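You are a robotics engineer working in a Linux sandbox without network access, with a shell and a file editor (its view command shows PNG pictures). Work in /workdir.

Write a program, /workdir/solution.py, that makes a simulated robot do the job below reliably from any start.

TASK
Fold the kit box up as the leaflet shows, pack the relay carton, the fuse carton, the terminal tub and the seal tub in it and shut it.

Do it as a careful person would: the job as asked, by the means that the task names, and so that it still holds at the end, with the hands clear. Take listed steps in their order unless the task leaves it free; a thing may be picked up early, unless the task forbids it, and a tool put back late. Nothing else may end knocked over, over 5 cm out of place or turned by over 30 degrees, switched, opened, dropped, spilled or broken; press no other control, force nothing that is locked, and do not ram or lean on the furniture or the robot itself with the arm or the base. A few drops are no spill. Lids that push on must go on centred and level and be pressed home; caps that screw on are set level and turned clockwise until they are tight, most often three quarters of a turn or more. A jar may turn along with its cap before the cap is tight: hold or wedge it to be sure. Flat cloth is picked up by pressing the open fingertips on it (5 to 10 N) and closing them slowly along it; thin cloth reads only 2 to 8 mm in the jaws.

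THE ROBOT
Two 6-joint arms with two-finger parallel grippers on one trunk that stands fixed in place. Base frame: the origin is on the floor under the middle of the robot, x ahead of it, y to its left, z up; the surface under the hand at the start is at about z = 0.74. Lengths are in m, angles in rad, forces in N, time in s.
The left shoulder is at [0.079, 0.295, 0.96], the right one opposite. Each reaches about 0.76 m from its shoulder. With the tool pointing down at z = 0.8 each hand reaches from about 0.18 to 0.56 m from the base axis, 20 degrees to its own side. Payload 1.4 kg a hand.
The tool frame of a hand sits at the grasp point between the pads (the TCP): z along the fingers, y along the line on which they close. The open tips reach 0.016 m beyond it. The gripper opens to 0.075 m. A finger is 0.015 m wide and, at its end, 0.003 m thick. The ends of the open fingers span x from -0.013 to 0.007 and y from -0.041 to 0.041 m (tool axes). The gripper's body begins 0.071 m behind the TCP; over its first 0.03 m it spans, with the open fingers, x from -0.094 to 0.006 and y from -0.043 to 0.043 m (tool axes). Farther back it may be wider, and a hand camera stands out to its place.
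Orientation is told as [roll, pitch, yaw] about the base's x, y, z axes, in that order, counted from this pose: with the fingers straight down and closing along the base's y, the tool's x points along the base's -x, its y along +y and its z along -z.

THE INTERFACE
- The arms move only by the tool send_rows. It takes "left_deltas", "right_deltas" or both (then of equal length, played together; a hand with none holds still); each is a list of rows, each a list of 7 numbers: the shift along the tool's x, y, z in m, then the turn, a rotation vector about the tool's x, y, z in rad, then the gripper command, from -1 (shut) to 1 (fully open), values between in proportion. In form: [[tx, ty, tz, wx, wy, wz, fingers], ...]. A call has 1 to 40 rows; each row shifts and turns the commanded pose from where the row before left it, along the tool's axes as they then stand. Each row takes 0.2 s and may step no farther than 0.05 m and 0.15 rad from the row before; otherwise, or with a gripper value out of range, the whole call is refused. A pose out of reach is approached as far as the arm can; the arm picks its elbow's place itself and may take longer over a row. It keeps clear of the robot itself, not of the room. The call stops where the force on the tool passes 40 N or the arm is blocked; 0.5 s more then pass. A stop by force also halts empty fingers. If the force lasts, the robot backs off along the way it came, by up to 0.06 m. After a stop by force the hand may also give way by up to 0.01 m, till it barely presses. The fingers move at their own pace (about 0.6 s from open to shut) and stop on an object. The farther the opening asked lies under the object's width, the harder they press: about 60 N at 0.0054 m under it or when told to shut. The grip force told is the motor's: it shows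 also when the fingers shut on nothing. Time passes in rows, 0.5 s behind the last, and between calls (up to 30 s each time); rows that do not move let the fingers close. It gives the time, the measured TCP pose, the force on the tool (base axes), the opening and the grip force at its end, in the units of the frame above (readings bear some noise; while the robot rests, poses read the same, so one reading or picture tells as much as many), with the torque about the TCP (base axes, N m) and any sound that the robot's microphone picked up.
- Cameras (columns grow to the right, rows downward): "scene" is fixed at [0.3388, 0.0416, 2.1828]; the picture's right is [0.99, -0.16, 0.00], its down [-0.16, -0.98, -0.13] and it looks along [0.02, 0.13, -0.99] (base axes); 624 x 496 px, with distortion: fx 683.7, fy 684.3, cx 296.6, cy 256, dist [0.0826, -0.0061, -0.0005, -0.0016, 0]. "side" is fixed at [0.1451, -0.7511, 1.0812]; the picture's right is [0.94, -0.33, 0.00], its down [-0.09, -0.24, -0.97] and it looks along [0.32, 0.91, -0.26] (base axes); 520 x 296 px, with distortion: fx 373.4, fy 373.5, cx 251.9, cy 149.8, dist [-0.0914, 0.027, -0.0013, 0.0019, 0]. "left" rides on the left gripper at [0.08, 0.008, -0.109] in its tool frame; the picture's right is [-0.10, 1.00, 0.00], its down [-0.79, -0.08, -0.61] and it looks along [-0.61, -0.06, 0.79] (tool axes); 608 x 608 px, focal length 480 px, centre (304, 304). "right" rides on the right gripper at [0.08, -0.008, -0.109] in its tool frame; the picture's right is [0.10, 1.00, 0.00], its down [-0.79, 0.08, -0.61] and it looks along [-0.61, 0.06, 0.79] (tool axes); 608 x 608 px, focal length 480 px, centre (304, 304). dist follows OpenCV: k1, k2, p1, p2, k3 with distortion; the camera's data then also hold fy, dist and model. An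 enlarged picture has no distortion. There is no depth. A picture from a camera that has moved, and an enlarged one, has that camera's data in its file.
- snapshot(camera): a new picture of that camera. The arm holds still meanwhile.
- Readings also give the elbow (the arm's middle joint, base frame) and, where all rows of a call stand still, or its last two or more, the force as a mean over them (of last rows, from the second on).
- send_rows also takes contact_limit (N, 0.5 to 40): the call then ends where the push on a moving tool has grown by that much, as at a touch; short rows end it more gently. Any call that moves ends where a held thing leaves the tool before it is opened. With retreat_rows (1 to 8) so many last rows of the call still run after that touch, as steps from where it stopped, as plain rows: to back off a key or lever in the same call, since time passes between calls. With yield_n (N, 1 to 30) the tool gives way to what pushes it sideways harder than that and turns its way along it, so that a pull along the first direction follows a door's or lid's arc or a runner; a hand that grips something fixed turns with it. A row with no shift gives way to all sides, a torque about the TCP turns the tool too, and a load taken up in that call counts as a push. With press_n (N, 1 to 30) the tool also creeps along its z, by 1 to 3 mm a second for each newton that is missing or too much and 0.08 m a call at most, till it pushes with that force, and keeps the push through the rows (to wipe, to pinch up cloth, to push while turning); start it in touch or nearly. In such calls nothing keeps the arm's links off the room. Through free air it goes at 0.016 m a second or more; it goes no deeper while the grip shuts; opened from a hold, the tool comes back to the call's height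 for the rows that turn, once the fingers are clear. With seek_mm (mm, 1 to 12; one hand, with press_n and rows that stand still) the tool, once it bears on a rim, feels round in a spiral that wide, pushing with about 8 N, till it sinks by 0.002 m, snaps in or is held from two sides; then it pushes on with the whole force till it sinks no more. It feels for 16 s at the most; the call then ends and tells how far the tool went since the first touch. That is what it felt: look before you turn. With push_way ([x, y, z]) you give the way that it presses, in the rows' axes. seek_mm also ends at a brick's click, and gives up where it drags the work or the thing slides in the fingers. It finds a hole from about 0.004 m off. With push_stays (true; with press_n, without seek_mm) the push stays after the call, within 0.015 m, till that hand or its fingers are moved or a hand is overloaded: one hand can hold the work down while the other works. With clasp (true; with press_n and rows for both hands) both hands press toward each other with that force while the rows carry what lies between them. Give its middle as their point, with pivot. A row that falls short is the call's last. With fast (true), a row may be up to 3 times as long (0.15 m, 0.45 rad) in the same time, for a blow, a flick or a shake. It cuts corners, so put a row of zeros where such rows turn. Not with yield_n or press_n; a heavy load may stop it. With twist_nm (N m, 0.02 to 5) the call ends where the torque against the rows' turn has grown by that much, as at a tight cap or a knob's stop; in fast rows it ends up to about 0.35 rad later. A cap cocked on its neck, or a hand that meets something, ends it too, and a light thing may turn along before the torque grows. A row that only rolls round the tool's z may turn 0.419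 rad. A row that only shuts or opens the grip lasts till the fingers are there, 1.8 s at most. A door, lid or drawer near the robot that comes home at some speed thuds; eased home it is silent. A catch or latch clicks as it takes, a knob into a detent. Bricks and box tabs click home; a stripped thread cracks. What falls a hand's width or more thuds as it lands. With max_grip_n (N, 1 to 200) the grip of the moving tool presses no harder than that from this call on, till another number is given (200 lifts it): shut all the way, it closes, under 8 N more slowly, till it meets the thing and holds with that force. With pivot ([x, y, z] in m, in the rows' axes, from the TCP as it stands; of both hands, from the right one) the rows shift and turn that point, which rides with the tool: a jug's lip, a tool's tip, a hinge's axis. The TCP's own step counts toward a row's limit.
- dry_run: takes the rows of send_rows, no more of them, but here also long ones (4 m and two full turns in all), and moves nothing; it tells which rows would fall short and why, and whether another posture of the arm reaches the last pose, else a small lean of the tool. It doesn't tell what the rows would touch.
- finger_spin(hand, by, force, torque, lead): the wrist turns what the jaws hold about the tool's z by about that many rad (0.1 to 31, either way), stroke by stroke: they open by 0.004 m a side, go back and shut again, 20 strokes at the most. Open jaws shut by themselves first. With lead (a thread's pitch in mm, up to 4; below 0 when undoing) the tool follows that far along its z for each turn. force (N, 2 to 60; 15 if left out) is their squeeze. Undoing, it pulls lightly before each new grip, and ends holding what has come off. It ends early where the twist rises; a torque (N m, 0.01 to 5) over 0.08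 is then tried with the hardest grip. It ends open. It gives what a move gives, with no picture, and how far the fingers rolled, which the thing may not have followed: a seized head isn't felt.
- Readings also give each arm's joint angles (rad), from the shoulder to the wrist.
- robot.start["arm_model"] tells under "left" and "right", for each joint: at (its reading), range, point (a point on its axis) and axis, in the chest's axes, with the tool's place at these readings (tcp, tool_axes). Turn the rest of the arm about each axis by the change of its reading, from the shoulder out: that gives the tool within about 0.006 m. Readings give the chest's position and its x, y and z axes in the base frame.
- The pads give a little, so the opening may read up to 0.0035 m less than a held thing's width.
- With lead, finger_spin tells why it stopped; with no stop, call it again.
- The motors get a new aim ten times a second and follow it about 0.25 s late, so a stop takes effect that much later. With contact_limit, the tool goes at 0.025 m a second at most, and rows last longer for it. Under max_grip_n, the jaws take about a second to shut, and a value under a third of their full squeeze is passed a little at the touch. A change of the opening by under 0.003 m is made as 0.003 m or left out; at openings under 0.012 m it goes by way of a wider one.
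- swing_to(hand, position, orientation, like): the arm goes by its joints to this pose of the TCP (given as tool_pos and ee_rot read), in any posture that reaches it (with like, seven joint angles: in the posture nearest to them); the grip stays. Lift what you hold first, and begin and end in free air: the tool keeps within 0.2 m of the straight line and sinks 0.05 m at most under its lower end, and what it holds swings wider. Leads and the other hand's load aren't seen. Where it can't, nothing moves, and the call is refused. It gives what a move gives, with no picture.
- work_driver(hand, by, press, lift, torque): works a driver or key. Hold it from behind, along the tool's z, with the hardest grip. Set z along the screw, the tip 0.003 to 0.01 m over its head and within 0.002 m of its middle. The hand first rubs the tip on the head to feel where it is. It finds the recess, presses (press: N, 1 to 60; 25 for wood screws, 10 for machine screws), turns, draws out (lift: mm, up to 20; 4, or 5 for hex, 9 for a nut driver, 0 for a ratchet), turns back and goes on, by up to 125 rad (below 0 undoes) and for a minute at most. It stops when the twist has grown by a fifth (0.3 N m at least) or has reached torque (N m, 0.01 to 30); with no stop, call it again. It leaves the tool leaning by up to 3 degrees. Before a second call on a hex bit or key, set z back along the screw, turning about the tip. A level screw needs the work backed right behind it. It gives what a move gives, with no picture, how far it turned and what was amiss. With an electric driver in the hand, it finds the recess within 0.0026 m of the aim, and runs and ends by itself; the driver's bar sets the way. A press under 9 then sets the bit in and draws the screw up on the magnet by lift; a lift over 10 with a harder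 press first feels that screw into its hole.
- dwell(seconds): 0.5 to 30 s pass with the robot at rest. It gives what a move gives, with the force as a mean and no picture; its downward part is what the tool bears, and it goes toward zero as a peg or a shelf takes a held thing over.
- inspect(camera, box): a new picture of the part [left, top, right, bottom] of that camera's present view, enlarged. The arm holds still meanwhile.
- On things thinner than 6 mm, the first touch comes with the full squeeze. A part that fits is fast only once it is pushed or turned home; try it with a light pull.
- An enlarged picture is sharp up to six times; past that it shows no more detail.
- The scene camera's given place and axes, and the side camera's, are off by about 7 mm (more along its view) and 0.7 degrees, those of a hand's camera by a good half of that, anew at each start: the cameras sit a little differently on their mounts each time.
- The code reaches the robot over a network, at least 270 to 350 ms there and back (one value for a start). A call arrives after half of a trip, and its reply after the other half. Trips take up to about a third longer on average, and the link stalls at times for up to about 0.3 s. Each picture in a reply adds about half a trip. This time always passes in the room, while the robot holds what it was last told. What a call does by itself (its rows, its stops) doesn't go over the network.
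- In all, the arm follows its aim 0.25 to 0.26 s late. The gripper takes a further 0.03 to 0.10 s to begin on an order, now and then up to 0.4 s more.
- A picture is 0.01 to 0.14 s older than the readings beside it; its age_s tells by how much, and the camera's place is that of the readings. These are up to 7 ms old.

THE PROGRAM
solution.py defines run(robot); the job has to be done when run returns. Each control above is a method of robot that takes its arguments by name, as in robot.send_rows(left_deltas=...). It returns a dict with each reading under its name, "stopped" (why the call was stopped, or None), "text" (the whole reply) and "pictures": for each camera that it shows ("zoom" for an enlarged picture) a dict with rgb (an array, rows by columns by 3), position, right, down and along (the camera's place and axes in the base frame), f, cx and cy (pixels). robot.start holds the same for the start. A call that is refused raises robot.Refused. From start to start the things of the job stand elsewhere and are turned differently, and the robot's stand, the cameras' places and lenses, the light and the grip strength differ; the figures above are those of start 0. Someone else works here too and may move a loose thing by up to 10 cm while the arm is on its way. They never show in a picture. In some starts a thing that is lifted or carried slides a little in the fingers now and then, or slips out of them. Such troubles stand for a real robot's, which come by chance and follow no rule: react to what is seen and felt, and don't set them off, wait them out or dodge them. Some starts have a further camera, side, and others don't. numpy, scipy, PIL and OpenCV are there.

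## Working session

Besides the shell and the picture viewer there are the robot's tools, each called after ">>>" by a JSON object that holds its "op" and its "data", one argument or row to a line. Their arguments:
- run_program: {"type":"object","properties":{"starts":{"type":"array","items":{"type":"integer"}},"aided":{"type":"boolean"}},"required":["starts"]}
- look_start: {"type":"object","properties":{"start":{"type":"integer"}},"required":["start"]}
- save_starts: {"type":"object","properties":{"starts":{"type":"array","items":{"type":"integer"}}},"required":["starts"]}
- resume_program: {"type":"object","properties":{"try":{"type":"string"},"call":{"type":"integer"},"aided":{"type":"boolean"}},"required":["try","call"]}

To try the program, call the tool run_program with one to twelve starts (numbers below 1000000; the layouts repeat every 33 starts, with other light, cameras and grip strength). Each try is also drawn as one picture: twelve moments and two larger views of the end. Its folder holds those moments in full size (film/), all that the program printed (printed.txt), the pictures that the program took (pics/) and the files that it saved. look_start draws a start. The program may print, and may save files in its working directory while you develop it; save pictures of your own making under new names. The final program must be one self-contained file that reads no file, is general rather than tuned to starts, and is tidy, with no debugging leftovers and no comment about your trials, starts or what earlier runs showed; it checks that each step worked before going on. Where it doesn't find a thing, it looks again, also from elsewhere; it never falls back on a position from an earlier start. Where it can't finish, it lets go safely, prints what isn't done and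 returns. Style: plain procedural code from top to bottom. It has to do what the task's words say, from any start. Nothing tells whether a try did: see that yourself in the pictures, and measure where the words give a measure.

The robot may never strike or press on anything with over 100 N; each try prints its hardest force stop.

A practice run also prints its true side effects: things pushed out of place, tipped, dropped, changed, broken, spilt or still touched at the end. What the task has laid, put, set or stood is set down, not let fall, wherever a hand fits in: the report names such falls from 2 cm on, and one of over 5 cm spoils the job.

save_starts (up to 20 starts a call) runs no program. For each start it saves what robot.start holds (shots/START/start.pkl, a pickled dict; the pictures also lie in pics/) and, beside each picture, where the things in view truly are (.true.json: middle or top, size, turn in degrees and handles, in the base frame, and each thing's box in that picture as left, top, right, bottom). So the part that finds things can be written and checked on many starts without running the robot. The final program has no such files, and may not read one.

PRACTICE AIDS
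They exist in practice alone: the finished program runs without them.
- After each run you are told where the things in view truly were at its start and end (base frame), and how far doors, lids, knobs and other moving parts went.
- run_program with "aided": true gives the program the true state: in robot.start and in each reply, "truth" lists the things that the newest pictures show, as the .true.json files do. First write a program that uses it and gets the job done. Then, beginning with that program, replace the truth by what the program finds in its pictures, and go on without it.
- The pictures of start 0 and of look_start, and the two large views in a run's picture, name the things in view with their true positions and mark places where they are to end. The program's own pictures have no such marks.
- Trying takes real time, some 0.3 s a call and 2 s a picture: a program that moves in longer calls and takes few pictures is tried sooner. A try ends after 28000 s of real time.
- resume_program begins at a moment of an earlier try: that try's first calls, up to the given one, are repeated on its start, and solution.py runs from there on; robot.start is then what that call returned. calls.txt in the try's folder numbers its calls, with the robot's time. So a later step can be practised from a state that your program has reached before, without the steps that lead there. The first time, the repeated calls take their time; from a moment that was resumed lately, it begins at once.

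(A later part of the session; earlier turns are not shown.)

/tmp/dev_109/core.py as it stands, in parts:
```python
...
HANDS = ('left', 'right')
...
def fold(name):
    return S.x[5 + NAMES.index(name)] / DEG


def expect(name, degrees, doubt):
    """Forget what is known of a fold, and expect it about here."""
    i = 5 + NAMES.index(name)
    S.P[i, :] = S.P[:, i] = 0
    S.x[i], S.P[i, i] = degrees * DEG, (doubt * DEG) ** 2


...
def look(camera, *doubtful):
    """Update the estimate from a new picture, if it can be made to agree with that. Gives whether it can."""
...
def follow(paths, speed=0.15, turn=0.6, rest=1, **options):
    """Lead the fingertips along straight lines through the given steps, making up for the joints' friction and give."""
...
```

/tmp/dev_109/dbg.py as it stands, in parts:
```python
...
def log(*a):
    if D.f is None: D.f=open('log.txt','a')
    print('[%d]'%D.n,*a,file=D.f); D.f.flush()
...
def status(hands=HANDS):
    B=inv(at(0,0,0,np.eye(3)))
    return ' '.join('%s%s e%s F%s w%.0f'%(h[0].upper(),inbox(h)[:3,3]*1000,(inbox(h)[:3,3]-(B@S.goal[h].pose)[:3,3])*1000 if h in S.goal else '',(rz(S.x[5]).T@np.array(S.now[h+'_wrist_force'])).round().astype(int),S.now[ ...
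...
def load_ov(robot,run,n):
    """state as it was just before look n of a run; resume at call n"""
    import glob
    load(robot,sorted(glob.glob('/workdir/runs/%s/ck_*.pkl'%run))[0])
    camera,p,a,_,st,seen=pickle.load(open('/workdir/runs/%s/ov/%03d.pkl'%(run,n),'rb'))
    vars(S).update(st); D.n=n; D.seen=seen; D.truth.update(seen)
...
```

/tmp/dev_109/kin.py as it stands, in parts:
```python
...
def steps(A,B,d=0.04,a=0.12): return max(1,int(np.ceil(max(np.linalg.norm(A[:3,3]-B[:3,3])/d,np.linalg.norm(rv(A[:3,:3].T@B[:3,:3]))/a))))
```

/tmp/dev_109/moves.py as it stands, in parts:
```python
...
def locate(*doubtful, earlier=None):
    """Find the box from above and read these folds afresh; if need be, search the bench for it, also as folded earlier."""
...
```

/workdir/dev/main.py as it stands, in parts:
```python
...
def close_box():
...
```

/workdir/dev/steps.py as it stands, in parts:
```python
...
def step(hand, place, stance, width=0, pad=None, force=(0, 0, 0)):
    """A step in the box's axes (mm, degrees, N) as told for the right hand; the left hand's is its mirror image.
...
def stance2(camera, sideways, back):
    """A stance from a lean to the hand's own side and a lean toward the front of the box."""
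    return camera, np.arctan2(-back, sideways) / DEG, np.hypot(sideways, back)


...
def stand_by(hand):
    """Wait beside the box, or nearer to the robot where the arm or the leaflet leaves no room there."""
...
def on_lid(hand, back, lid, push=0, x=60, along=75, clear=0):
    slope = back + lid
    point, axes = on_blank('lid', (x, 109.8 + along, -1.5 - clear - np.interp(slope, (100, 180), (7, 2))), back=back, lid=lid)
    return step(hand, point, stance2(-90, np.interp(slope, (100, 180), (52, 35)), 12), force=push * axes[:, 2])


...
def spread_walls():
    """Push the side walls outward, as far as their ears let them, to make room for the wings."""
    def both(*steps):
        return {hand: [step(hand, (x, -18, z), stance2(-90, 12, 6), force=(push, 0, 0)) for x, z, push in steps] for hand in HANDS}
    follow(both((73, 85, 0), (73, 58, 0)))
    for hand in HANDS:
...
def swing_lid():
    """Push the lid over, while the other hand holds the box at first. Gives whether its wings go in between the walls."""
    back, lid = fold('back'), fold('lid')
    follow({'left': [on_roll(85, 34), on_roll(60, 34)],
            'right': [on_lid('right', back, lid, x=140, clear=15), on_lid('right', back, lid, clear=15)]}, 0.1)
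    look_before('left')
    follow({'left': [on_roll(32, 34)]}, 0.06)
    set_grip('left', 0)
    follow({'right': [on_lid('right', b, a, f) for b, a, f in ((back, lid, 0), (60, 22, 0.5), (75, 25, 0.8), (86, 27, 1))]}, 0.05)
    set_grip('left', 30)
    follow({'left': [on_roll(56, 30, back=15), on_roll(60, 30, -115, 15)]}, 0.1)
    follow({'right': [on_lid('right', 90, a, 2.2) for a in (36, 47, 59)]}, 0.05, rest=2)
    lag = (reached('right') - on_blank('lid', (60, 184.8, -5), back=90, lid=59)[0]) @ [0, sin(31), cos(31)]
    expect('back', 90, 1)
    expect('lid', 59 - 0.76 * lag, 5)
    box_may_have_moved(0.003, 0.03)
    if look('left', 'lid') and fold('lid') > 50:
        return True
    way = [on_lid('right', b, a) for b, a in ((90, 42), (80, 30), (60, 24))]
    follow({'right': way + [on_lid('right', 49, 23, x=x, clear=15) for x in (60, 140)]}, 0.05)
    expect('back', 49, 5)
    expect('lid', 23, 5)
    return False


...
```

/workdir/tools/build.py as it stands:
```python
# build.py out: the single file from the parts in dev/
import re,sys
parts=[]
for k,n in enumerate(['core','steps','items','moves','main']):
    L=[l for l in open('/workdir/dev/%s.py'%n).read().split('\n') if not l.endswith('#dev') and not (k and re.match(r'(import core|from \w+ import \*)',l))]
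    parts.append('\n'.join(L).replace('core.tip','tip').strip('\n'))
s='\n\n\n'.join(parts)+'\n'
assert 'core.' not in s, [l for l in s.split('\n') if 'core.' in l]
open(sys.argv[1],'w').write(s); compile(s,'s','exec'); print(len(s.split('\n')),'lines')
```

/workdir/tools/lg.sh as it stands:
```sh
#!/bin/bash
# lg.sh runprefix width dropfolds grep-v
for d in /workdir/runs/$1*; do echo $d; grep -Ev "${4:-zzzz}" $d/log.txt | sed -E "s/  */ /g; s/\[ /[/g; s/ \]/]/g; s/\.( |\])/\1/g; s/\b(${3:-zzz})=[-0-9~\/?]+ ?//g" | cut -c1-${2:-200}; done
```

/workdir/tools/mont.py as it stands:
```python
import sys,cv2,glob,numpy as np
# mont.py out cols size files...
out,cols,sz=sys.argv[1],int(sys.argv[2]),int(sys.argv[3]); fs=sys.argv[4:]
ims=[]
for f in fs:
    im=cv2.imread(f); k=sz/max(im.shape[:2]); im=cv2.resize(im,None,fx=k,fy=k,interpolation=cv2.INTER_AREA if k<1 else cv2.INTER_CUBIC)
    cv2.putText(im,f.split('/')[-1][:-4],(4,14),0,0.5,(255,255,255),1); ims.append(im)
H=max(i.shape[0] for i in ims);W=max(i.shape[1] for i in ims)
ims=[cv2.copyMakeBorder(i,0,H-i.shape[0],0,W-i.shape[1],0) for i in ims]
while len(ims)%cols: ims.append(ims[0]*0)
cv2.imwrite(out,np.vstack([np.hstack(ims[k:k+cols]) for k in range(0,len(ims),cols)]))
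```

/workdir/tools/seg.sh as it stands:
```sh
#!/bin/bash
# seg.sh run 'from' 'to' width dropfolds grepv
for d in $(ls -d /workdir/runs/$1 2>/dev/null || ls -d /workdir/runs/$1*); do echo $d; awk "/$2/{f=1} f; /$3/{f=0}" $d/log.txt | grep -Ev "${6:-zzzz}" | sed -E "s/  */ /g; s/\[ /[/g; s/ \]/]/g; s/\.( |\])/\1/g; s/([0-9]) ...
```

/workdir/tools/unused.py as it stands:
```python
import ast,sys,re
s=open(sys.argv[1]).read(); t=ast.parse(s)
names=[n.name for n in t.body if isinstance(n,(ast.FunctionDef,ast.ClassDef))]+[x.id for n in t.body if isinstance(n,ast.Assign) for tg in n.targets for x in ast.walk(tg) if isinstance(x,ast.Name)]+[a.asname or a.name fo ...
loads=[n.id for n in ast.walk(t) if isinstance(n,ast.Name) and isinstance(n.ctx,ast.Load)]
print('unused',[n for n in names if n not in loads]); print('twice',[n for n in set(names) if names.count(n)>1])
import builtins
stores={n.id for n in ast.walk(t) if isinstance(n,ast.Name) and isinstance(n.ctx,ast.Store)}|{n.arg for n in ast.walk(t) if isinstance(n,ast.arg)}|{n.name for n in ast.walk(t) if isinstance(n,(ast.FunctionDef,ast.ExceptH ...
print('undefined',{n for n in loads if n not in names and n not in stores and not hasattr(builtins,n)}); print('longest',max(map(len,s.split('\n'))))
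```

View /tmp/m.png

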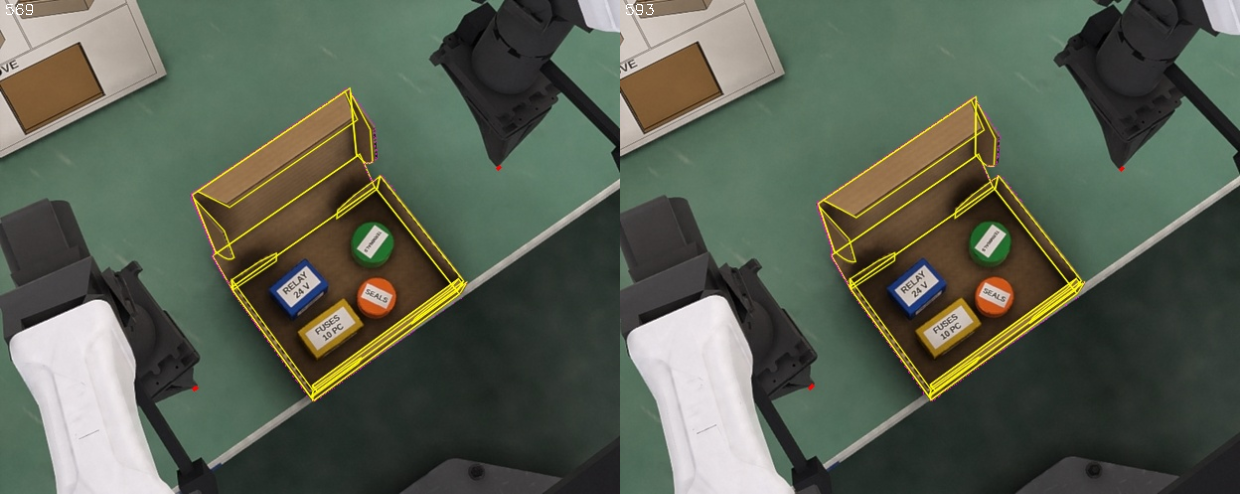

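```bash
cd /workdir && tools/seg.sh 109_start549 'BEGIN raising the left wall' 'BEGIN turning the left' 200 'zzz' 'lift_hand|travel|TEXT' | head -42; tools/seg.sh 109_start549 'CHECKPOINT pack_all' 'zzzzz' 210 'rside|lside|rfe|lfe|rbe|lbe|front|top|inner' 'lift_hand|travel|TEXT|tuck_flap' | head -40
```

```text
/workdir/runs/109_start549
[152] BEGIN raising the left wall | rside=85 rfe=-7 rbe=-7 (385 -144 742 y-104 t0) t315 real 573
[153] hold_floor R[35 -1 18] e[1 -1 0] F[1 1 2] w0 | rside=85 rfe=-7 rbe=-7 (385 -144 742 y-104 t0)
[154] look right True fit 0.95 n460 r5 c0 [0 0 -0] box [378 -144] -103 (385 -144 742 y-104 t0) rside=86/85 rfe=-7/-7 rbe=-7/-7
[155] hold_floor R[37 -3 0] e[3 -3 -2] F[1 0 23] w0 | rside=85 rfe=-7 rbe=-7 (385 -144 741 y-104 t0)
[156] prise_side L[-116 -19 12] e[3 -2 1] F[0 0 1] w36 | rside=85 rfe=-7 rbe=-7 (385 -144 741 y-104 t0)
[157] look left True fit 0.87 n384 r6 c0 [-1 0 0] box [378 -144] -103 (385 -144 741 y-104 t0) rside=86/85 rfe=-7/-7 rbe=-7/-7
[158] prise_side L[-105 -17 3] e[5 -1 1] F[-13 -1 6] w37 | rside=85 rfe=-7 rbe=-7 (385 -144 741 y-104 t0)
[159] prise_side L[-121 -20 10] e[2 -3 -0] F[0 2 1] w36 | rside=85 lside=5 rfe=-7 rbe=-7 (385 -144 741 y-104 t0)
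[160] look left True fit 0.86 n354 r6 c0 [-1 0 0] box [378 -144] -103 (385 -144 741 y-104 t0) rside=86/85 lside=5/5 rfe=-7/-7 rbe=-7/-7
[161] prise_side L[-105 -19 3] e[5 -3 1] F[-16 -3 5] w37 | rside=85 lside=4 rfe=-7 rbe=-7 (385 -144 741 y-104 t0)
[162] prise_side L[-124 -20 10] e[0 -3 -0] F[0 1 1] w36 | rside=85 lside=23 rfe=-7 rbe=-7 (385 -144 741 y-104 t0)
[163] look left True fit 0.86 n328 r5 c0 [-0 -0 0] box [378 -144] -103 (385 -144 741 y-104 t0) rside=86/85 lside=22/23 rfe=-7/-7 rbe=-7/-7
[164] push_side L[-98 -16 10] e[13 -2 3] F[-4 -1 2] w36 | rside=85 lside=28 rfe=-7 rbe=-7 (385 -144 741 y-104 t0)
[165] push_side L[-73 -13 28] e[-8 0 -10] F[0 7 -2] w36 | rside=85 lside=79 rfe=-7 rbe=-7 (385 -144 741 y-104 t0)
[166] work L[-71 -13 27] e[-12 0 -9] F[-3 5 1] w36 | rside=85 lside=82 rfe=-7 rbe=-7 (385 -144 741 y-104 t0)
[167] work L[-70 -13 27] e[-11 0 -9] F[-5 1 -2] w36 | rside=85 lside=83 rfe=-7 rbe=-7 (385 -144 741 y-104 t0)
[168] work L[-67 -13 27] e[-8 0 -8] F[-5 1 -2] w36 | rside=85 lside=88 rfe=-7 rbe=-7 (385 -144 741 y-104 t0)
[169] work L[-65 -13 28] e[-6 0 -8] F[-6 1 -3] w36 | rside=85 lside=94 rfe=-7 rbe=-7 (385 -144 741 y-104 t0)
[170] STOPPED stopped in row 3 (left hand): the arm was blocked (hand on something outside); the commanded pose is now the measured one
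[170] LOST | rside=85 lside=60 rfe=-7 rbe=-7 (381 -162 742 y-101 t0) t359 real 687
[171] release L[-69 -15 25] e[1 -0 0] F[0 2 1] w36 | rside=85 lside=59 rfe=-7 rbe=-7 (381 -165 742 y-101 t0)
[172] release R[35 -2 4] e[0 0 0] F[-1 3 -1] w0 | rside=85 lside=59 rfe=-7 rbe=-7 (381 -165 741 y-101 t0)
[174] release L[-67 -24 61] e[7 2 2] F[3 5 0] w46 | rside=85 lside=54 rfe=-7 rbe=-7 (381 -165 741 y-101 t0)
[176] release R[51 -2 33] e[-0 -0 -1] F[-1 3 -2] w20 | rside=85 lside=54 rfe=-7 rbe=-7 (381 -165 742 y-101 t0)
[183] look scene False fit 0.90 n611 r40 c14817 box [378 -144] -103 (381 -165 742 y-101 t0) rside=86/85 lside=22/54 rfe=-7/-7 rbe=-7/-7
[187] look scene True fit 0.86 n615 r40 c0 box [374 -166] -101 (381 -165 742 y-101 t0) rside=85/85 lside=53/54 rfe=-8/-7 rbe=-6/-7
[187] BEGIN raising the left wall | rside=85 lside=54 rfe=-7 rbe=-7 (381 -165 742 y-101 t0) t388 real 748
[188] hold_floor R[35 -1 18] e[1 -1 0] F[0 1 2] w0 | rside=85 lside=54 rfe=-7 rbe=-7 (381 -165 742 y-101 t0)
[189] look right True fit 0.90 n444 r5 c0 [-1 -0 -0] box [374 -166] -101 (381 -165 742 y-101 t0) rside=85/85 lside=53/54 rfe=-8/-7 rbe=-6/-7
[190] hold_floor R[36 -3 0] e[2 -3 -2] F[-1 -1 24] w0 | rside=85 lside=54 rfe=-7 rbe=-7 (381 -165 741 y-101 t0)
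[192] push_side L[-102 -33 13] e[10 -7 5] F[-7 -2 5] w36 | rside=85 lside=98 rfe=-7 rbe=-7 (381 -165 741 y-101 t0)
[193] push_side L[-65 -25 38] e[-0 0 -0] F[-5 -2 1] w36 | rside=85 lside=99 rfe=-7 rbe=-7 (381 -165 741 y-101 t0)
[194] work L[-59 -25 36] e[-0 0 0] F[-7 -2 2] w36 | rside=85 lside=108 rfe=-7 rbe=-7 (381 -165 741 y-101 t0)
[195] push_side L[-44 -26 25] e[-3 -0 4] F[-7 -1 10] w36 | rside=85 lside=138 rfe=-7 lfe=-7 rbe=-7 lbe=-7 (381 -165 741 y-101 t0)
[196] wait | rside=85 lside=142 rfe=-7 lfe=-17 rbe=-7 lbe=-17 (380 -165 741 y-101 t0) t453 real 884
[197] push_side L[-90 -26 74] e[-0 -0 0] F[-2 -4 -1] w36 | rside=85 lside=85 rfe=-7 lfe=-6 rbe=-7 lbe=-6 (380 -165 741 y-101 t0)
[198] look left True fit 0.87 n431 r6 c0 [-0 0 0] box [373 -166] -101 (380 -165 741 y-101 t0) rside=85/85 lside=85/85 rfe=-8/-7 lfe=-7/-6 rbe=-6/-7 lbe=-6/-6
[203] look scene True fit 0.85 n611 r18 c0 box [373 -167] -101 (380 -165 742 y-101 t0) rside=85/85 lside=86/85 rfe=-8/-7 lfe=-7/-6 rbe=-6/-7 lbe=-6/-6
[203] BEGIN moving the box | rside=85 lside=85 rfe=-7 lfe=-6 rbe=-7 lbe=-6 (380 -165 742 y-101 t0) t466 real 915
[205] look right True fit 0.93 n236 r5 c0 [-0 0 0] box [373 -167] -101 (380 -165 742 y-101 t0) rside=85/85 lside=86/85 rfe=-7/-7 lfe=-7/-6 rbe=-7/-7 lbe=-6/-6
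[206] take_wall R[87 1 22] e[0 -3 0] F[0 0 2] w30 | rside=85 lside=85 rfe=-7 lfe=-6 rbe=-7 lbe=-6 (380 -165 742 y-101 t0)
/workdir/runs/109_start549
[574] CHECKPOINT pack_all call 574 clock 1348 real 2625
[574] BEGIN shutting the lid | back=42 rwing=94 (399 -69 741 y-90 t0) t1348 real 2625
[574] BEGIN moving the box | back=42 rwing=94 (399 -69 741 y-90 t0) t1348 real 2625
[576] look right True fit 0.89 n245 r5 c0 [1 0 0] box [394 -70] -90 (399 -69 741 y-90 t0) back=41/42 lid=22/20 rwing=96/94 lwing=97/? flap=87/?
[577] take_wall R[87 2 21] e[0 -2 -0] F[-1 0 2] w30 | back=42 lid=20 rwing=94 (399 -69 741 y-90 t0)
[579] move_by_wall R[89 0 26] e[2 -4 -4] F[-1 -1 -3] w2 | back=42 lid=20 rwing=94 (397 -71 744 y-90 t1)
[580] shift_box R[91 1 27] e[4 -3 -2] F[3 -3 0] w2 | back=42 lid=20 rwing=94 (389 -4 745 y-92 t2)
[581] move_by_wall R[91 2 23] e[4 -3 -0] F[1 0 1] w2 | back=42 lid=20 rwing=94 (389 -3 742 y-92 t1)
[583] move_by_wall R[89 5 85] e[2 0 0] F[1 -1 -2] w30 | back=42 lid=20 rwing=94 flap=70 (389 -3 741 y-92 t0)
[588] look scene True fit 0.77 n399 r19 c0 box [385 -5] -91 (389 -3 741 y-92 t0) back=41/? lid=23/? rwing=96/94 lwing=97/98 flap=88/?
[593] spread_walls L[-72 -21 56] e[0 -3 -1] F[0 0 1] w0 R[74 -18 58] e[1 -0 0] F[1 0 1] w0 | rwing=94 (389 -3 741 y-92 t0)
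[594] look left True fit 0.89 n447 r5 c0 [0 -0 0] box [385 -5] -91 (389 -3 741 y-92 t0) back=41/? lid=22/? rwing=96/94 lwing=97/? flap=88/?
[595] look right True fit 0.93 n290 r5 c0 [1 0 -0] box [384 -5] -91 (389 -3 741 y-92 t0) back=41/? lid=23/? rwing=96/94 lwing=97/? flap=88/?
[596] spread_walls L[-83 -20 32] e[-4 -2 -0] F[7 3 0] w0 R[82 -20 33] e[3 -2 0] F[-8 3 -1] w0 | back=42 (389 -3 741 y-92 t0)
[597] spread_walls L[-110 -19 83] e[-0 -1 -1] F[1 3 0] w0 R[112 -17 85] e[2 0 0] F[-2 3 -2] w0 | rwing=94 lwing=98 (389 -3 741 y-92 t0)
[598] swing_lid L[-45 -65 59] e[-0 -2 -0] F[0 1 2] w35 R[60 154 89] e[0 0 3] F[1 -3 2] w0 | lid=20 rwing=94 flap=70 (389 -3 741 y-92 t0)
[599] look left True fit 0.88 n397 r5 c0 [1 1 -0] box [384 -5] -91 (389 -3 741 y-92 t0) back=41/? lid=22/20 rwing=96/94 lwing=97/? flap=88/70
[600] swing_lid L[-45 -64 31] e[-0 -1 -0] F[0 1 1] w35 | lid=20 rwing=94 flap=70 (389 -3 741 y-92 t0)
[602] swing_lid R[61 44 114] e[1 -2 -2] F[0 4 0] w0 | lid=30 rwing=94 flap=69 (388 -3 741 y-92 t0)
[604] swing_lid L[-44 -115 59] e[0 -0 -0] F[2 3 0] w30 | back=84 lid=30 rwing=94 flap=69 (388 -3 741 y-92 t0)
[605] swing_lid R[63 1 86] e[3 -3 -1] F[0 4 1] w0 | lid=59 rwing=94 flap=69 (386 -4 741 y-93 t0)
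[606] look left True fit 0.83 n90 r10 c0 [3 2 -1] box [381 -2] -92 (386 -4 741 y-93 t0) back=89/? lid=61/59 rwing=96/94 lwing=97/? flap=89/69
[608] settle R[60 2 86] e[0 -2 -1] F[0 2 -1] w0 | lid=60 rwing=94 flap=69 (386 -4 741 y-93 t0)
[620] wait | back=87 lid=93 lwing=97 flap=86 (385 -4 741 y-94 t0) t1450 real 2776
[624] check_lid L[-130 -20 84] e[-0 -0 -0] F[1 4 0] w75 | lid=93 rwing=94 lwing=97 (385 -4 741 y-94 t0)
[625] look left True fit 0.84 n298 r7 c0 [-1 -1 0] box [380 -3] -93 (385 -4 741 y-94 t0) back=89/? lid=91/93 rwing=96/94 lwing=97/97 flap=86/?
[630] look scene True fit 0.81 n316 r16 c0 box [380 -7] -93 (385 -4 741 y-94 t0) back=88/? lid=92/93 rwing=96/94 lwing=97/97 flap=86/?
[632] STAGE close_box | rwing=94 lwing=97 flap=86 (385 -4 741 y-94 t0)
[632] CHECKPOINT close_box call 632 clock 1477 real 2803
```

```bash
cd /workdir && python - <<'E'
import re
p='dev/steps.py'; s=open(p).read()
s=s.replace("""    if look('left', 'lid') and fold('lid') > 50:
        return True""","""    if (look('left', 'lid') or look('scene', 'lid')) and 50 < fold('lid') < 75:
        return True""")
s=s.replace("""        return {hand: [step(hand, (x, -18, z), stance2(-90, 12, 6), force=(push, 0, 0)) for x, z, push in steps] for hand in HANDS}
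    follow(both((73, 85, 0), (73, 58, 0)))""","""        return {hand: [step(hand, (x, -18, z), stance, force=(push, 0, 0)) for x, z, push in steps] for hand in HANDS}
    stance = stance2(-90, 12, np.interp(fold('back') + fold('lid'), (68, 85), (6, 22)))
    follow(both((73, 85, 0), (73, 58, 0)))""")
open(p,'w').write(s)
E
cat /tmp/solution_dev.py
cat > solution.py <<'E'
import sys; sys.path.insert(0,'/workdir/dev')
from dbg import *
import dbg, main, steps, moves, traceback
from steps import *
def run(robot):
    load_ov(robot,'109_start455',563)
    try:
        ok=core.look('scene','lid'); log('scene look',ok,fold('lid'))
        # back off once, as after wings that catch, then do the whole retry
        way = [on_lid('right', b, a) for b, a in ((90, 42), (80, 30), (60, 24))]
        follow({'right': way + [on_lid('right', 49, 23, x=x, clear=15) for x in (60, 140)]}, 0.05)
        expect('back', 49, 5); expect('lid', 23, 5)
        for hand in HANDS: stand_by(hand)
        moves.locate('lid','rwing','lwing')
        spread_walls()
        r=swing_lid(); log('swing',r)
        follow({'right': way + [on_lid('right', 49, 23, x=x, clear=15) for x in (60, 140)]}, 0.05)
        expect('back', 49, 5); expect('lid', 23, 5)
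        for hand in HANDS: stand_by(hand)
        moves.locate('lid','rwing','lwing')
        main.close_box(); print('done',status([]))
    except Exception: log('CRASH',traceback.format_exc()); print('CRASH',traceback.format_exc()[-300:])
E
```

```text
import sys; sys.path.insert(0,'/workdir/dev')
from go import *
def run(robot): go(robot)
```

>>> {"op": "resume_program", "data": {
  "try": "109_start455",
  "call": 563,
  "aided": true
}}

```text
start 455: the program ran to its end; ended at 1461 s after 74 calls; force stops 0; side effects: none; picture: runs/110_start455/film.png
truly, at the start (base frame, m): kit box middle [0.513, -0.129, 0.741], turned 103.0 degrees; relay carton middle [0.459, 0.084, 0.755], turned -30.0 degrees; kit box inside top [0.511, -0.129, 0.743], turned 103.0 degrees; fuse carton middle [0.599, 0.238, 0.75], turned 51.0 degrees; terminal tub middle [0.485, -0.427, 0.753], turned 180.0 degrees; seal tub middle [0.497, -0.368, 0.751], turned 95.0 degrees; kit box left lid wing middle [0.365, -0.263, 0.741], turned to 0.0 degrees (shut 90.0, open 0.0); kit box lid middle [0.346, -0.167, 0.741], turned to -0.0 degrees (shut 90.0, open 0.0); kit box lid flap middle [0.27, -0.185, 0.741], turned to -0.0 degrees (shut 90.0, open 0.0); kit box left back ear middle [0.452, -0.254, 0.741], turned to 0.0 degrees (shut 90.0, open 0.0); kit box back wall middle [0.427, -0.149, 0.741], turned to -0.0 degrees (shut 90.0, open 0.0); kit box right lid wing middle [0.322, -0.072, 0.741], turned to 0.0 degrees (shut 90.0, open 0.0); kit box right back ear middle [0.404, -0.043, 0.741], turned to 0.0 degrees (shut 90.0, open 0.0); kit box left side middle [0.537, -0.234, 0.741], turned to -0.0 degrees (shut 90.0, open 0.0); kit box right side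 middle [0.489, -0.024, 0.741], turned to 0.0 degrees (shut 90.0, open 0.0); kit box front wall middle [0.599, -0.109, 0.741], turned to -0.0 degrees (shut 90.0, open 0.0)
truly, at the end (base frame, m): kit box middle [0.413, 0.012, 0.741], turned -89.0 degrees; relay carton middle [0.436, 0.05, 0.758], turned -84.0 degrees; kit box inside top [0.415, 0.012, 0.743], turned -89.0 degrees; fuse carton middle [0.389, 0.047, 0.753], turned -89.0 degrees; terminal tub middle [0.432, -0.033, 0.756], turned 108.0 degrees; seal tub middle [0.388, -0.006, 0.754], turned -151.0 degrees; kit box left front ear middle [0.349, 0.071, 0.763], turned to 89.5 degrees (shut 90.0, open 0.0); kit box right front ear middle [0.35, -0.048, 0.763], turned to 89.5 degrees (shut 90.0, open 0.0); kit box left side middle [0.412, 0.099, 0.763], turned to 89.1 degrees (shut 90.0, open 0.0); kit box left lid wing middle [0.416, 0.092, 0.768], turned to 97.2 degrees (shut 90.0, open 0.0); kit box right side middle [0.414, -0.075, 0.763], turned to 89.1 degrees (shut 90.0, open 0.0); kit box right lid wing middle [0.418, -0.07, 0.768], turned to 89.2 degrees (shut 90.0, open 0.0); kit box wall top middle [0.35, 0.011, 0.785], turned to 85.2 degrees (shut 90.0, open 0.0); kit box front wall middle [0.346, 0.011, 0.763], turned to 89.3 degrees (shut 90.0, open 0.0); kit box inner wall middle [0.353, 0.011, 0.764], turned to 93.8 degrees (shut 90.0, open 0.0); kit box lid flap middle [0.358, 0.012, 0.767], turned to 86.9 degrees (shut 90.0, open 0.0)
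truly, parts that move: kit box left lid wing turns from 90 (shut) to 0 (open) degrees: 0 at the start, 0 to 165.2 on the way, 97.2 at the end; kit box lid turns from 90 (shut) to 0 (open) degrees: -0 at the start, -0 to 92.6 on the way, 92.6 at the end; kit box lid flap turns from 90 (shut) to 0 (open) degrees: -0 at the start, -1.3 to 115.6 on the way, 86.9 at the end; kit box left back ear turns from 90 (shut) to 0 (open) degrees: 0 at the start, -20.1 to 156.2 on the way, 89.3 at the end; kit box back wall turns from 90 (shut) to 0 (open) degrees: -0 at the start, -0.9 to 90.6 on the way, 87.5 at the end; kit box right lid wing turns from 90 (shut) to 0 (open) degrees: 0 at the start, 0 to 162 on the way, 89.2 at the end; kit box right back ear turns from 90 (shut) to 0 (open) degrees: 0 at the start, -20.5 to 154.8 on the way, 89.3 at the end; kit box left side turns from 90 (shut) to 0 (open) degrees: -0 at the start, -0.1 to 143.1 on the way, 89.1 at the end
done  | rside=89 lside=89 rfe=90 lfe=90 front=89 top=85 inner=94 rwing=89 lwing=97 flap=87 (413 12 741 y-89 t0)
```

```bash
cd /workdir && cp dev/sol_103.txt solution.py && tools/lg.sh 110_start455 200 'rside|lside|rfe|lfe|rbe|lbe|front|top|inner' 'lift_hand|travel|TEXT|tuck_flap' | head -60; ls runs/110_start455/ov; python tools/mont.py /tmp/m.png 2 620 $(ls runs/110_start455/ov/*.jpg | head -1) $(ls runs/110_start455/ov/*.jpg | tail -1)
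```

```text
/workdir/runs/110_start455
[564] look scene True fit 0.74 n236 r9 c0 box [404.1 3.7] -89.0 (415 12 741 y-89 t0) back=91/? lid=64/61 rwing=98/89 lwing=99/? flap=77/68
[564] scene look True 64.01680484767469
[565] run R[139.1 139 98.3] e[-0.9 -1.5 0] F[-2 -6 0] w0 | lid=31 rwing=89 flap=68 (415 12 741 y-89 t0)
[570] look scene True fit 0.71 n349 r20 c0 box [404 3.2] -89.1 (415 12 741 y-89 t0) back=54/? lid=25/? rwing=98/89 lwing=99/97 flap=76/?
[571] spread_walls L[-72.9 -16.9 59] e[0.1 1.1 1] F[0 1 2] w0 R[69.5 -19.8 59.4] e[-3.5 -1.8 1.4] F[1 -1 1] w0 | lwing=97 (415 12 741 y-89 t0)
[572] look left True fit 0.75 n247 r5 c0 [1.4 0.1 0.4] box [403.9 3.2] -89.1 (415 12 741 y-89 t0) back=54/? lid=26/? rwing=98/? lwing=99/97 flap=76/?
[573] look right True fit 0.82 n219 r5 c0 [2.3 1.1 0.2] box [403.9 3.3] -89.0 (415 12 741 y-89 t0) back=53/? lid=26/? rwing=98/? lwing=99/97 flap=76/?
[574] spread_walls L[-82.6 -19 32.3] e[-3.6 -1 -0.7] F[8 1 -1] w0 R[81.2 -22.9 30] e[2.2 -4.9 -3] F[-6 2 -2] w0 | lwing=97 (415 12 742 y-89 t0)
[575] spread_walls L[-109.9 -17.3 85.5] e[0.1 0.7 0.5] F[1 2 -1] w0 R[107.4 -19.8 85.1] e[-2.6 -1.8 0.1] F[-2 3 -2] w0 | rwing=89 lwing=97 (415 13 741 y-89 t0)
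[576] swing_lid L[-47.4 -62.6 59.5] e[-2.4 0.4 -0.5] F[0 1 2] w35 R[58.8 126.3 105.3] e[-1.2 -3.3 -0.1] F[1 -5 1] w0 | lid=31 rwing=89 flap=68 (415 13 741 y-89 t0)
[577] look left True fit 0.90 n351 r5 c0 [0.7 1 0.1] box [403.8 3.4] -89.0 (415 13 741 y-89 t0) back=53/? lid=26/31 rwing=98/89 lwing=99/? flap=76/68
[578] swing_lid L[-48.4 -63.9 30] e[-3.4 -0.9 -2] F[-5 -3 1] w35 | lid=31 rwing=89 flap=68 (415 13 741 y-89 t0)
[580] swing_lid R[59.6 42.1 114.3] e[-0.4 -5.1 -2.5] F[0 5 0] w0 | lid=40 rwing=89 lwing=97 flap=68 (414 13 741 y-88 t0)
[582] swing_lid L[-47.1 -115.4 61] e[-2.1 -0.4 1] F[3 3 -1] w30 | back=79 lid=40 rwing=89 flap=68 (414 13 741 y-88 t0)
[583] swing_lid R[61.7 -2.2 83.5] e[1.7 -7.2 -4.5] F[1 4 0] w0 | lid=64 rwing=89 flap=68 (414 13 741 y-88 t0)
[584] look left False fit 0.00 n0 r0 c11 [0 0 0] box [403.8 3.4] -89.0 (414 13 741 y-88 t0) back=90/? lid=64/64 rwing=98/89 lwing=99/? flap=76/68
[585] look scene True fit 0.78 n240 r9 c0 box [403.4 4.4] -88.8 (414 13 741 y-88 t0) back=92/? lid=66/64 rwing=98/89 lwing=99/? flap=76/68
[585] swing True
[586] run R[138.8 138.6 98.5] e[-1.2 -1.8 0.3] F[-1 -6 0] w0 | lid=35 rwing=89 flap=68 (414 13 741 y-88 t0)
[591] look scene True fit 0.72 n351 r20 c0 box [403 3.7] -88.8 (414 13 741 y-88 t0) back=55/? lid=29/? rwing=98/89 lwing=99/97 flap=75/?
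[591] BEGIN shutting the lid | rwing=89 lwing=97 (414 13 741 y-88 t0) t1361 real 2712
[596] spread_walls L[-74.2 -17.4 58.1] e[-1.2 0.6 0.1] F[0 0 2] w0 R[70.3 -19.9 58.6] e[-2.7 -1.9 0.6] F[-1 3 0] w0 | lwing=97 (414 13 741 y-88 t0)
[597] look left True fit 0.81 n241 r5 c0 [1.4 -0.1 0.3] box [403 3.7] -88.8 (414 13 741 y-88 t0) back=55/? lid=30/? rwing=98/? lwing=99/97 flap=75/?
[598] look right True fit 0.79 n219 r5 c0 [1.9 0.6 -0.2] box [402.9 3.8] -88.8 (414 13 741 y-88 t0) back=54/? lid=30/? rwing=97/? lwing=99/97 flap=75/?
[599] spread_walls L[-82 -20.4 31.4] e[-3 -2.4 -1.6] F[7 0 -2] w0 R[81.6 -22.4 31.3] e[2.6 -4.4 -1.7] F[-8 2 -2] w0 | lwing=97 (413 13 742 y-89 t0)
[600] spread_walls L[-111 -17.6 85] e[-1 0.4 -0] F[2 1 0] w0 R[107.9 -19.2 86] e[-2.1 -1.2 1] F[0 1 0] w0 | rwing=89 lwing=97 (413 13 741 y-89 t0)
[601] swing_lid L[-47.4 -63.3 60.3] e[-2.4 -0.3 0.3] F[0 -1 2] w34 R[58.6 120.7 111.4] e[-1.4 -1.7 2.3] F[1 -5 2] w0 | lid=35 rwing=89 flap=68 (413 13 741 y-89 t0)
[602] look left True fit 0.87 n377 r5 c0 [0.8 1.6 -0.1] box [402.7 3.8] -88.8 (413 13 741 y-89 t0) back=53/? lid=32/35 rwing=97/89 lwing=99/? flap=75/68
[603] swing_lid L[-46.8 -63 32.8] e[-1.8 0 0.8] F[-1 0 2] w34 | lid=35 rwing=89 flap=68 (413 13 741 y-89 t0)
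[605] swing_lid R[60 43 113.6] e[0 -4.3 -3.1] F[-1 4 0] w0 | lid=43 rwing=89 lwing=97 flap=68 (413 13 741 y-88 t0)
[607] swing_lid L[-46.8 -116.1 60.7] e[-1.8 -1.1 0.7] F[3 1 0] w30 | back=77 lid=43 rwing=89 flap=68 (413 13 741 y-88 t0)
[608] swing_lid R[61.4 -3 83.1] e[1.4 -8 -4.9] F[0 4 0] w0 | lid=64 rwing=89 flap=68 (413 13 741 y-88 t0)
[609] look left False fit 0.00 n0 r0 c0 [0 0 0] box [402.7 3.8] -88.8 (413 13 741 y-88 t0) back=90/? lid=65/64 rwing=97/89 lwing=99/? flap=75/68
[610] look scene True fit 0.86 n239 r9 c0 box [402 4.5] -88.7 (413 13 741 y-88 t0) back=92/? lid=66/64 rwing=97/89 lwing=99/? flap=75/68
[613] settle R[59.8 4.5 88.8] e[-0.2 -0.5 0.7] F[1 -2 1] w0 | lid=58 rwing=89 flap=68 (413 13 741 y-88 t0)
[625] wait | back=88 lid=93 lwing=97 flap=87 (413 12 741 y-89 t0) t1434 real 2903
[629] check_lid L[-131.4 -20 85.2] e[-1.4 -0 0.2] F[1 0 0] w75 | lid=93 rwing=89 lwing=97 (413 12 741 y-89 t0)
[630] look left True fit 0.79 n350 r7 c0 [1 -0.5 1.2] box [401.8 4.7] -89.0 (413 12 741 y-89 t0) back=87/? lid=92/93 rwing=97/89 lwing=99/97 flap=86/?
[635] look scene True fit 0.89 n263 r16 c0 box [402.1 3.5] -89.5 (413 12 741 y-89 t0) back=88/? lid=92/93 rwing=97/89 lwing=99/97 flap=86/?
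564.jpg
564.pkl
570.jpg
570.pkl
572.jpg
572.pkl
573.jpg
573.pkl
577.jpg
577.pkl
584.jpg
584.pkl
585.jpg
585.pkl
591.jpg
591.pkl
597.jpg
597.pkl
598.jpg
598.pkl
602.jpg
602.pkl
609.jpg
609.pkl
610.jpg
610.pkl
630.jpg
630.pkl
635.jpg
635.pkl
```

View /tmp/m.png

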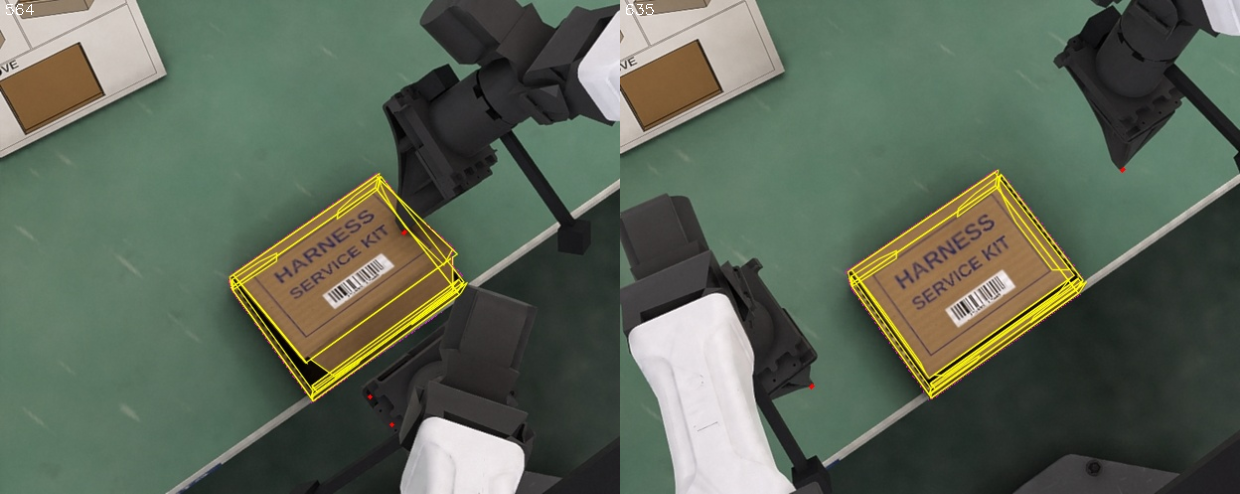

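```bash
cd /workdir && python tools/build.py solution.py && python tools/unused.py solution.py; python -c "import ast;ast.parse(open('solution.py').read())"; cp solution.py dev/sol_111.txt; cp -r dev /tmp/dev_111; md5sum solution.py; wc -l solution.py; grep -nE "core\.|#dev|open\(|pickle|truth" solution.py | head; diff dev/sol_103.txt solution.py
```

```text
2276 lines
unused ['run']
twice []
undefined set()
longest 140
cbb19f8b99bec6d883e98d51d7c51fec  solution.py
2275 solution.py
1106,1107c1106,1110
<     follow({hand: [P(a, np.interp(a, (20, 45, 70, 120, 135, 150), (8, 4, 3, 3, 5, 9))) for a in range(10, 151, 10)]}, 0.035)
<     wait(25)
---
>     follow({hand: [P(a, np.interp(a, (20, 45, 70), (8, 4, 3))) for a in range(10, 101, 10)]}, 0.035)
>     work(hand, P(110, 3), [-SIGN[hand], 0, 0], range(6), 5)
>     follow({hand: [P(135, 5), P(150, 9)]}, 0.035)
>     bent_over = astray(hand) < 0.02
>     wait(25 if bent_over else 1)
1110c1113
<     expect(hand[0] + 'side', 85, 6)
---
>     expect(hand[0] + 'side', 85 if bent_over else 45, 6)
1112a1116
>     look(hand, hand[0] + 'side')
1343c1347
<             folds = {'front': 90, 'top': 84, 'inner': 95} if lock_front(hand) else {'front': 52, 'top': 52, 'inner': 56}
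---
>             folds = {'front': 90, 'top': 80, 'inner': 99} if lock_front(hand) else {'front': 52, 'top': 52, 'inner': 56}
1352a1357,1371
> def seat_front(hand='right'):
>     """Press on the inner edge of the locked front wall, so that its tabs go fully home and its top lies level."""
>     def P(z, push=0):
>         return step(hand, (30, -60.5, z), stance2(-90, 12, 0), force=(0, 0, -push))
>     travel(hand, P(90), P(60))
>     look_before(hand)
>     follow({hand: [P(53)]}, 0.05)
>     settle([hand], 0.001, 3)
>     follow({hand: [P(47), P(46, 24)]}, 0.03, rest=8)
>     follow({hand: [P(47), P(62)]}, 0.04)
>     expect('top', 89, 2)
>     expect('inner', 90, 2)
>     stand_by(hand)
> 
> 
1502c1521,1522
<         return {hand: [step(hand, (x, -18, z), stance2(-90, 12, 6), force=(push, 0, 0)) for x, z, push in steps] for hand in HANDS}
---
>         return {hand: [step(hand, (x, -18, z), stance, force=(push, 0, 0)) for x, z, push in steps] for hand in HANDS}
>     stance = stance2(-90, 12, np.interp(fold('back') + fold('lid'), (68, 85), (6, 22)))
1530c1550
<     if look('left', 'lid') and fold('lid') > 50:
---
>     if (look('left', 'lid') or look('scene', 'lid')) and 50 < fold('lid') < 75:
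1960c1980
<     for turn in (30, 60, 180):
---
>     for turn, names in ((30, doubtful), (60, doubtful), (180, doubtful), (30, NAMES[1:])):
1965c1985
<             if look('scene', *doubtful):
---
>             if look('scene', *names):
2182a2203
>     seat_front()
```

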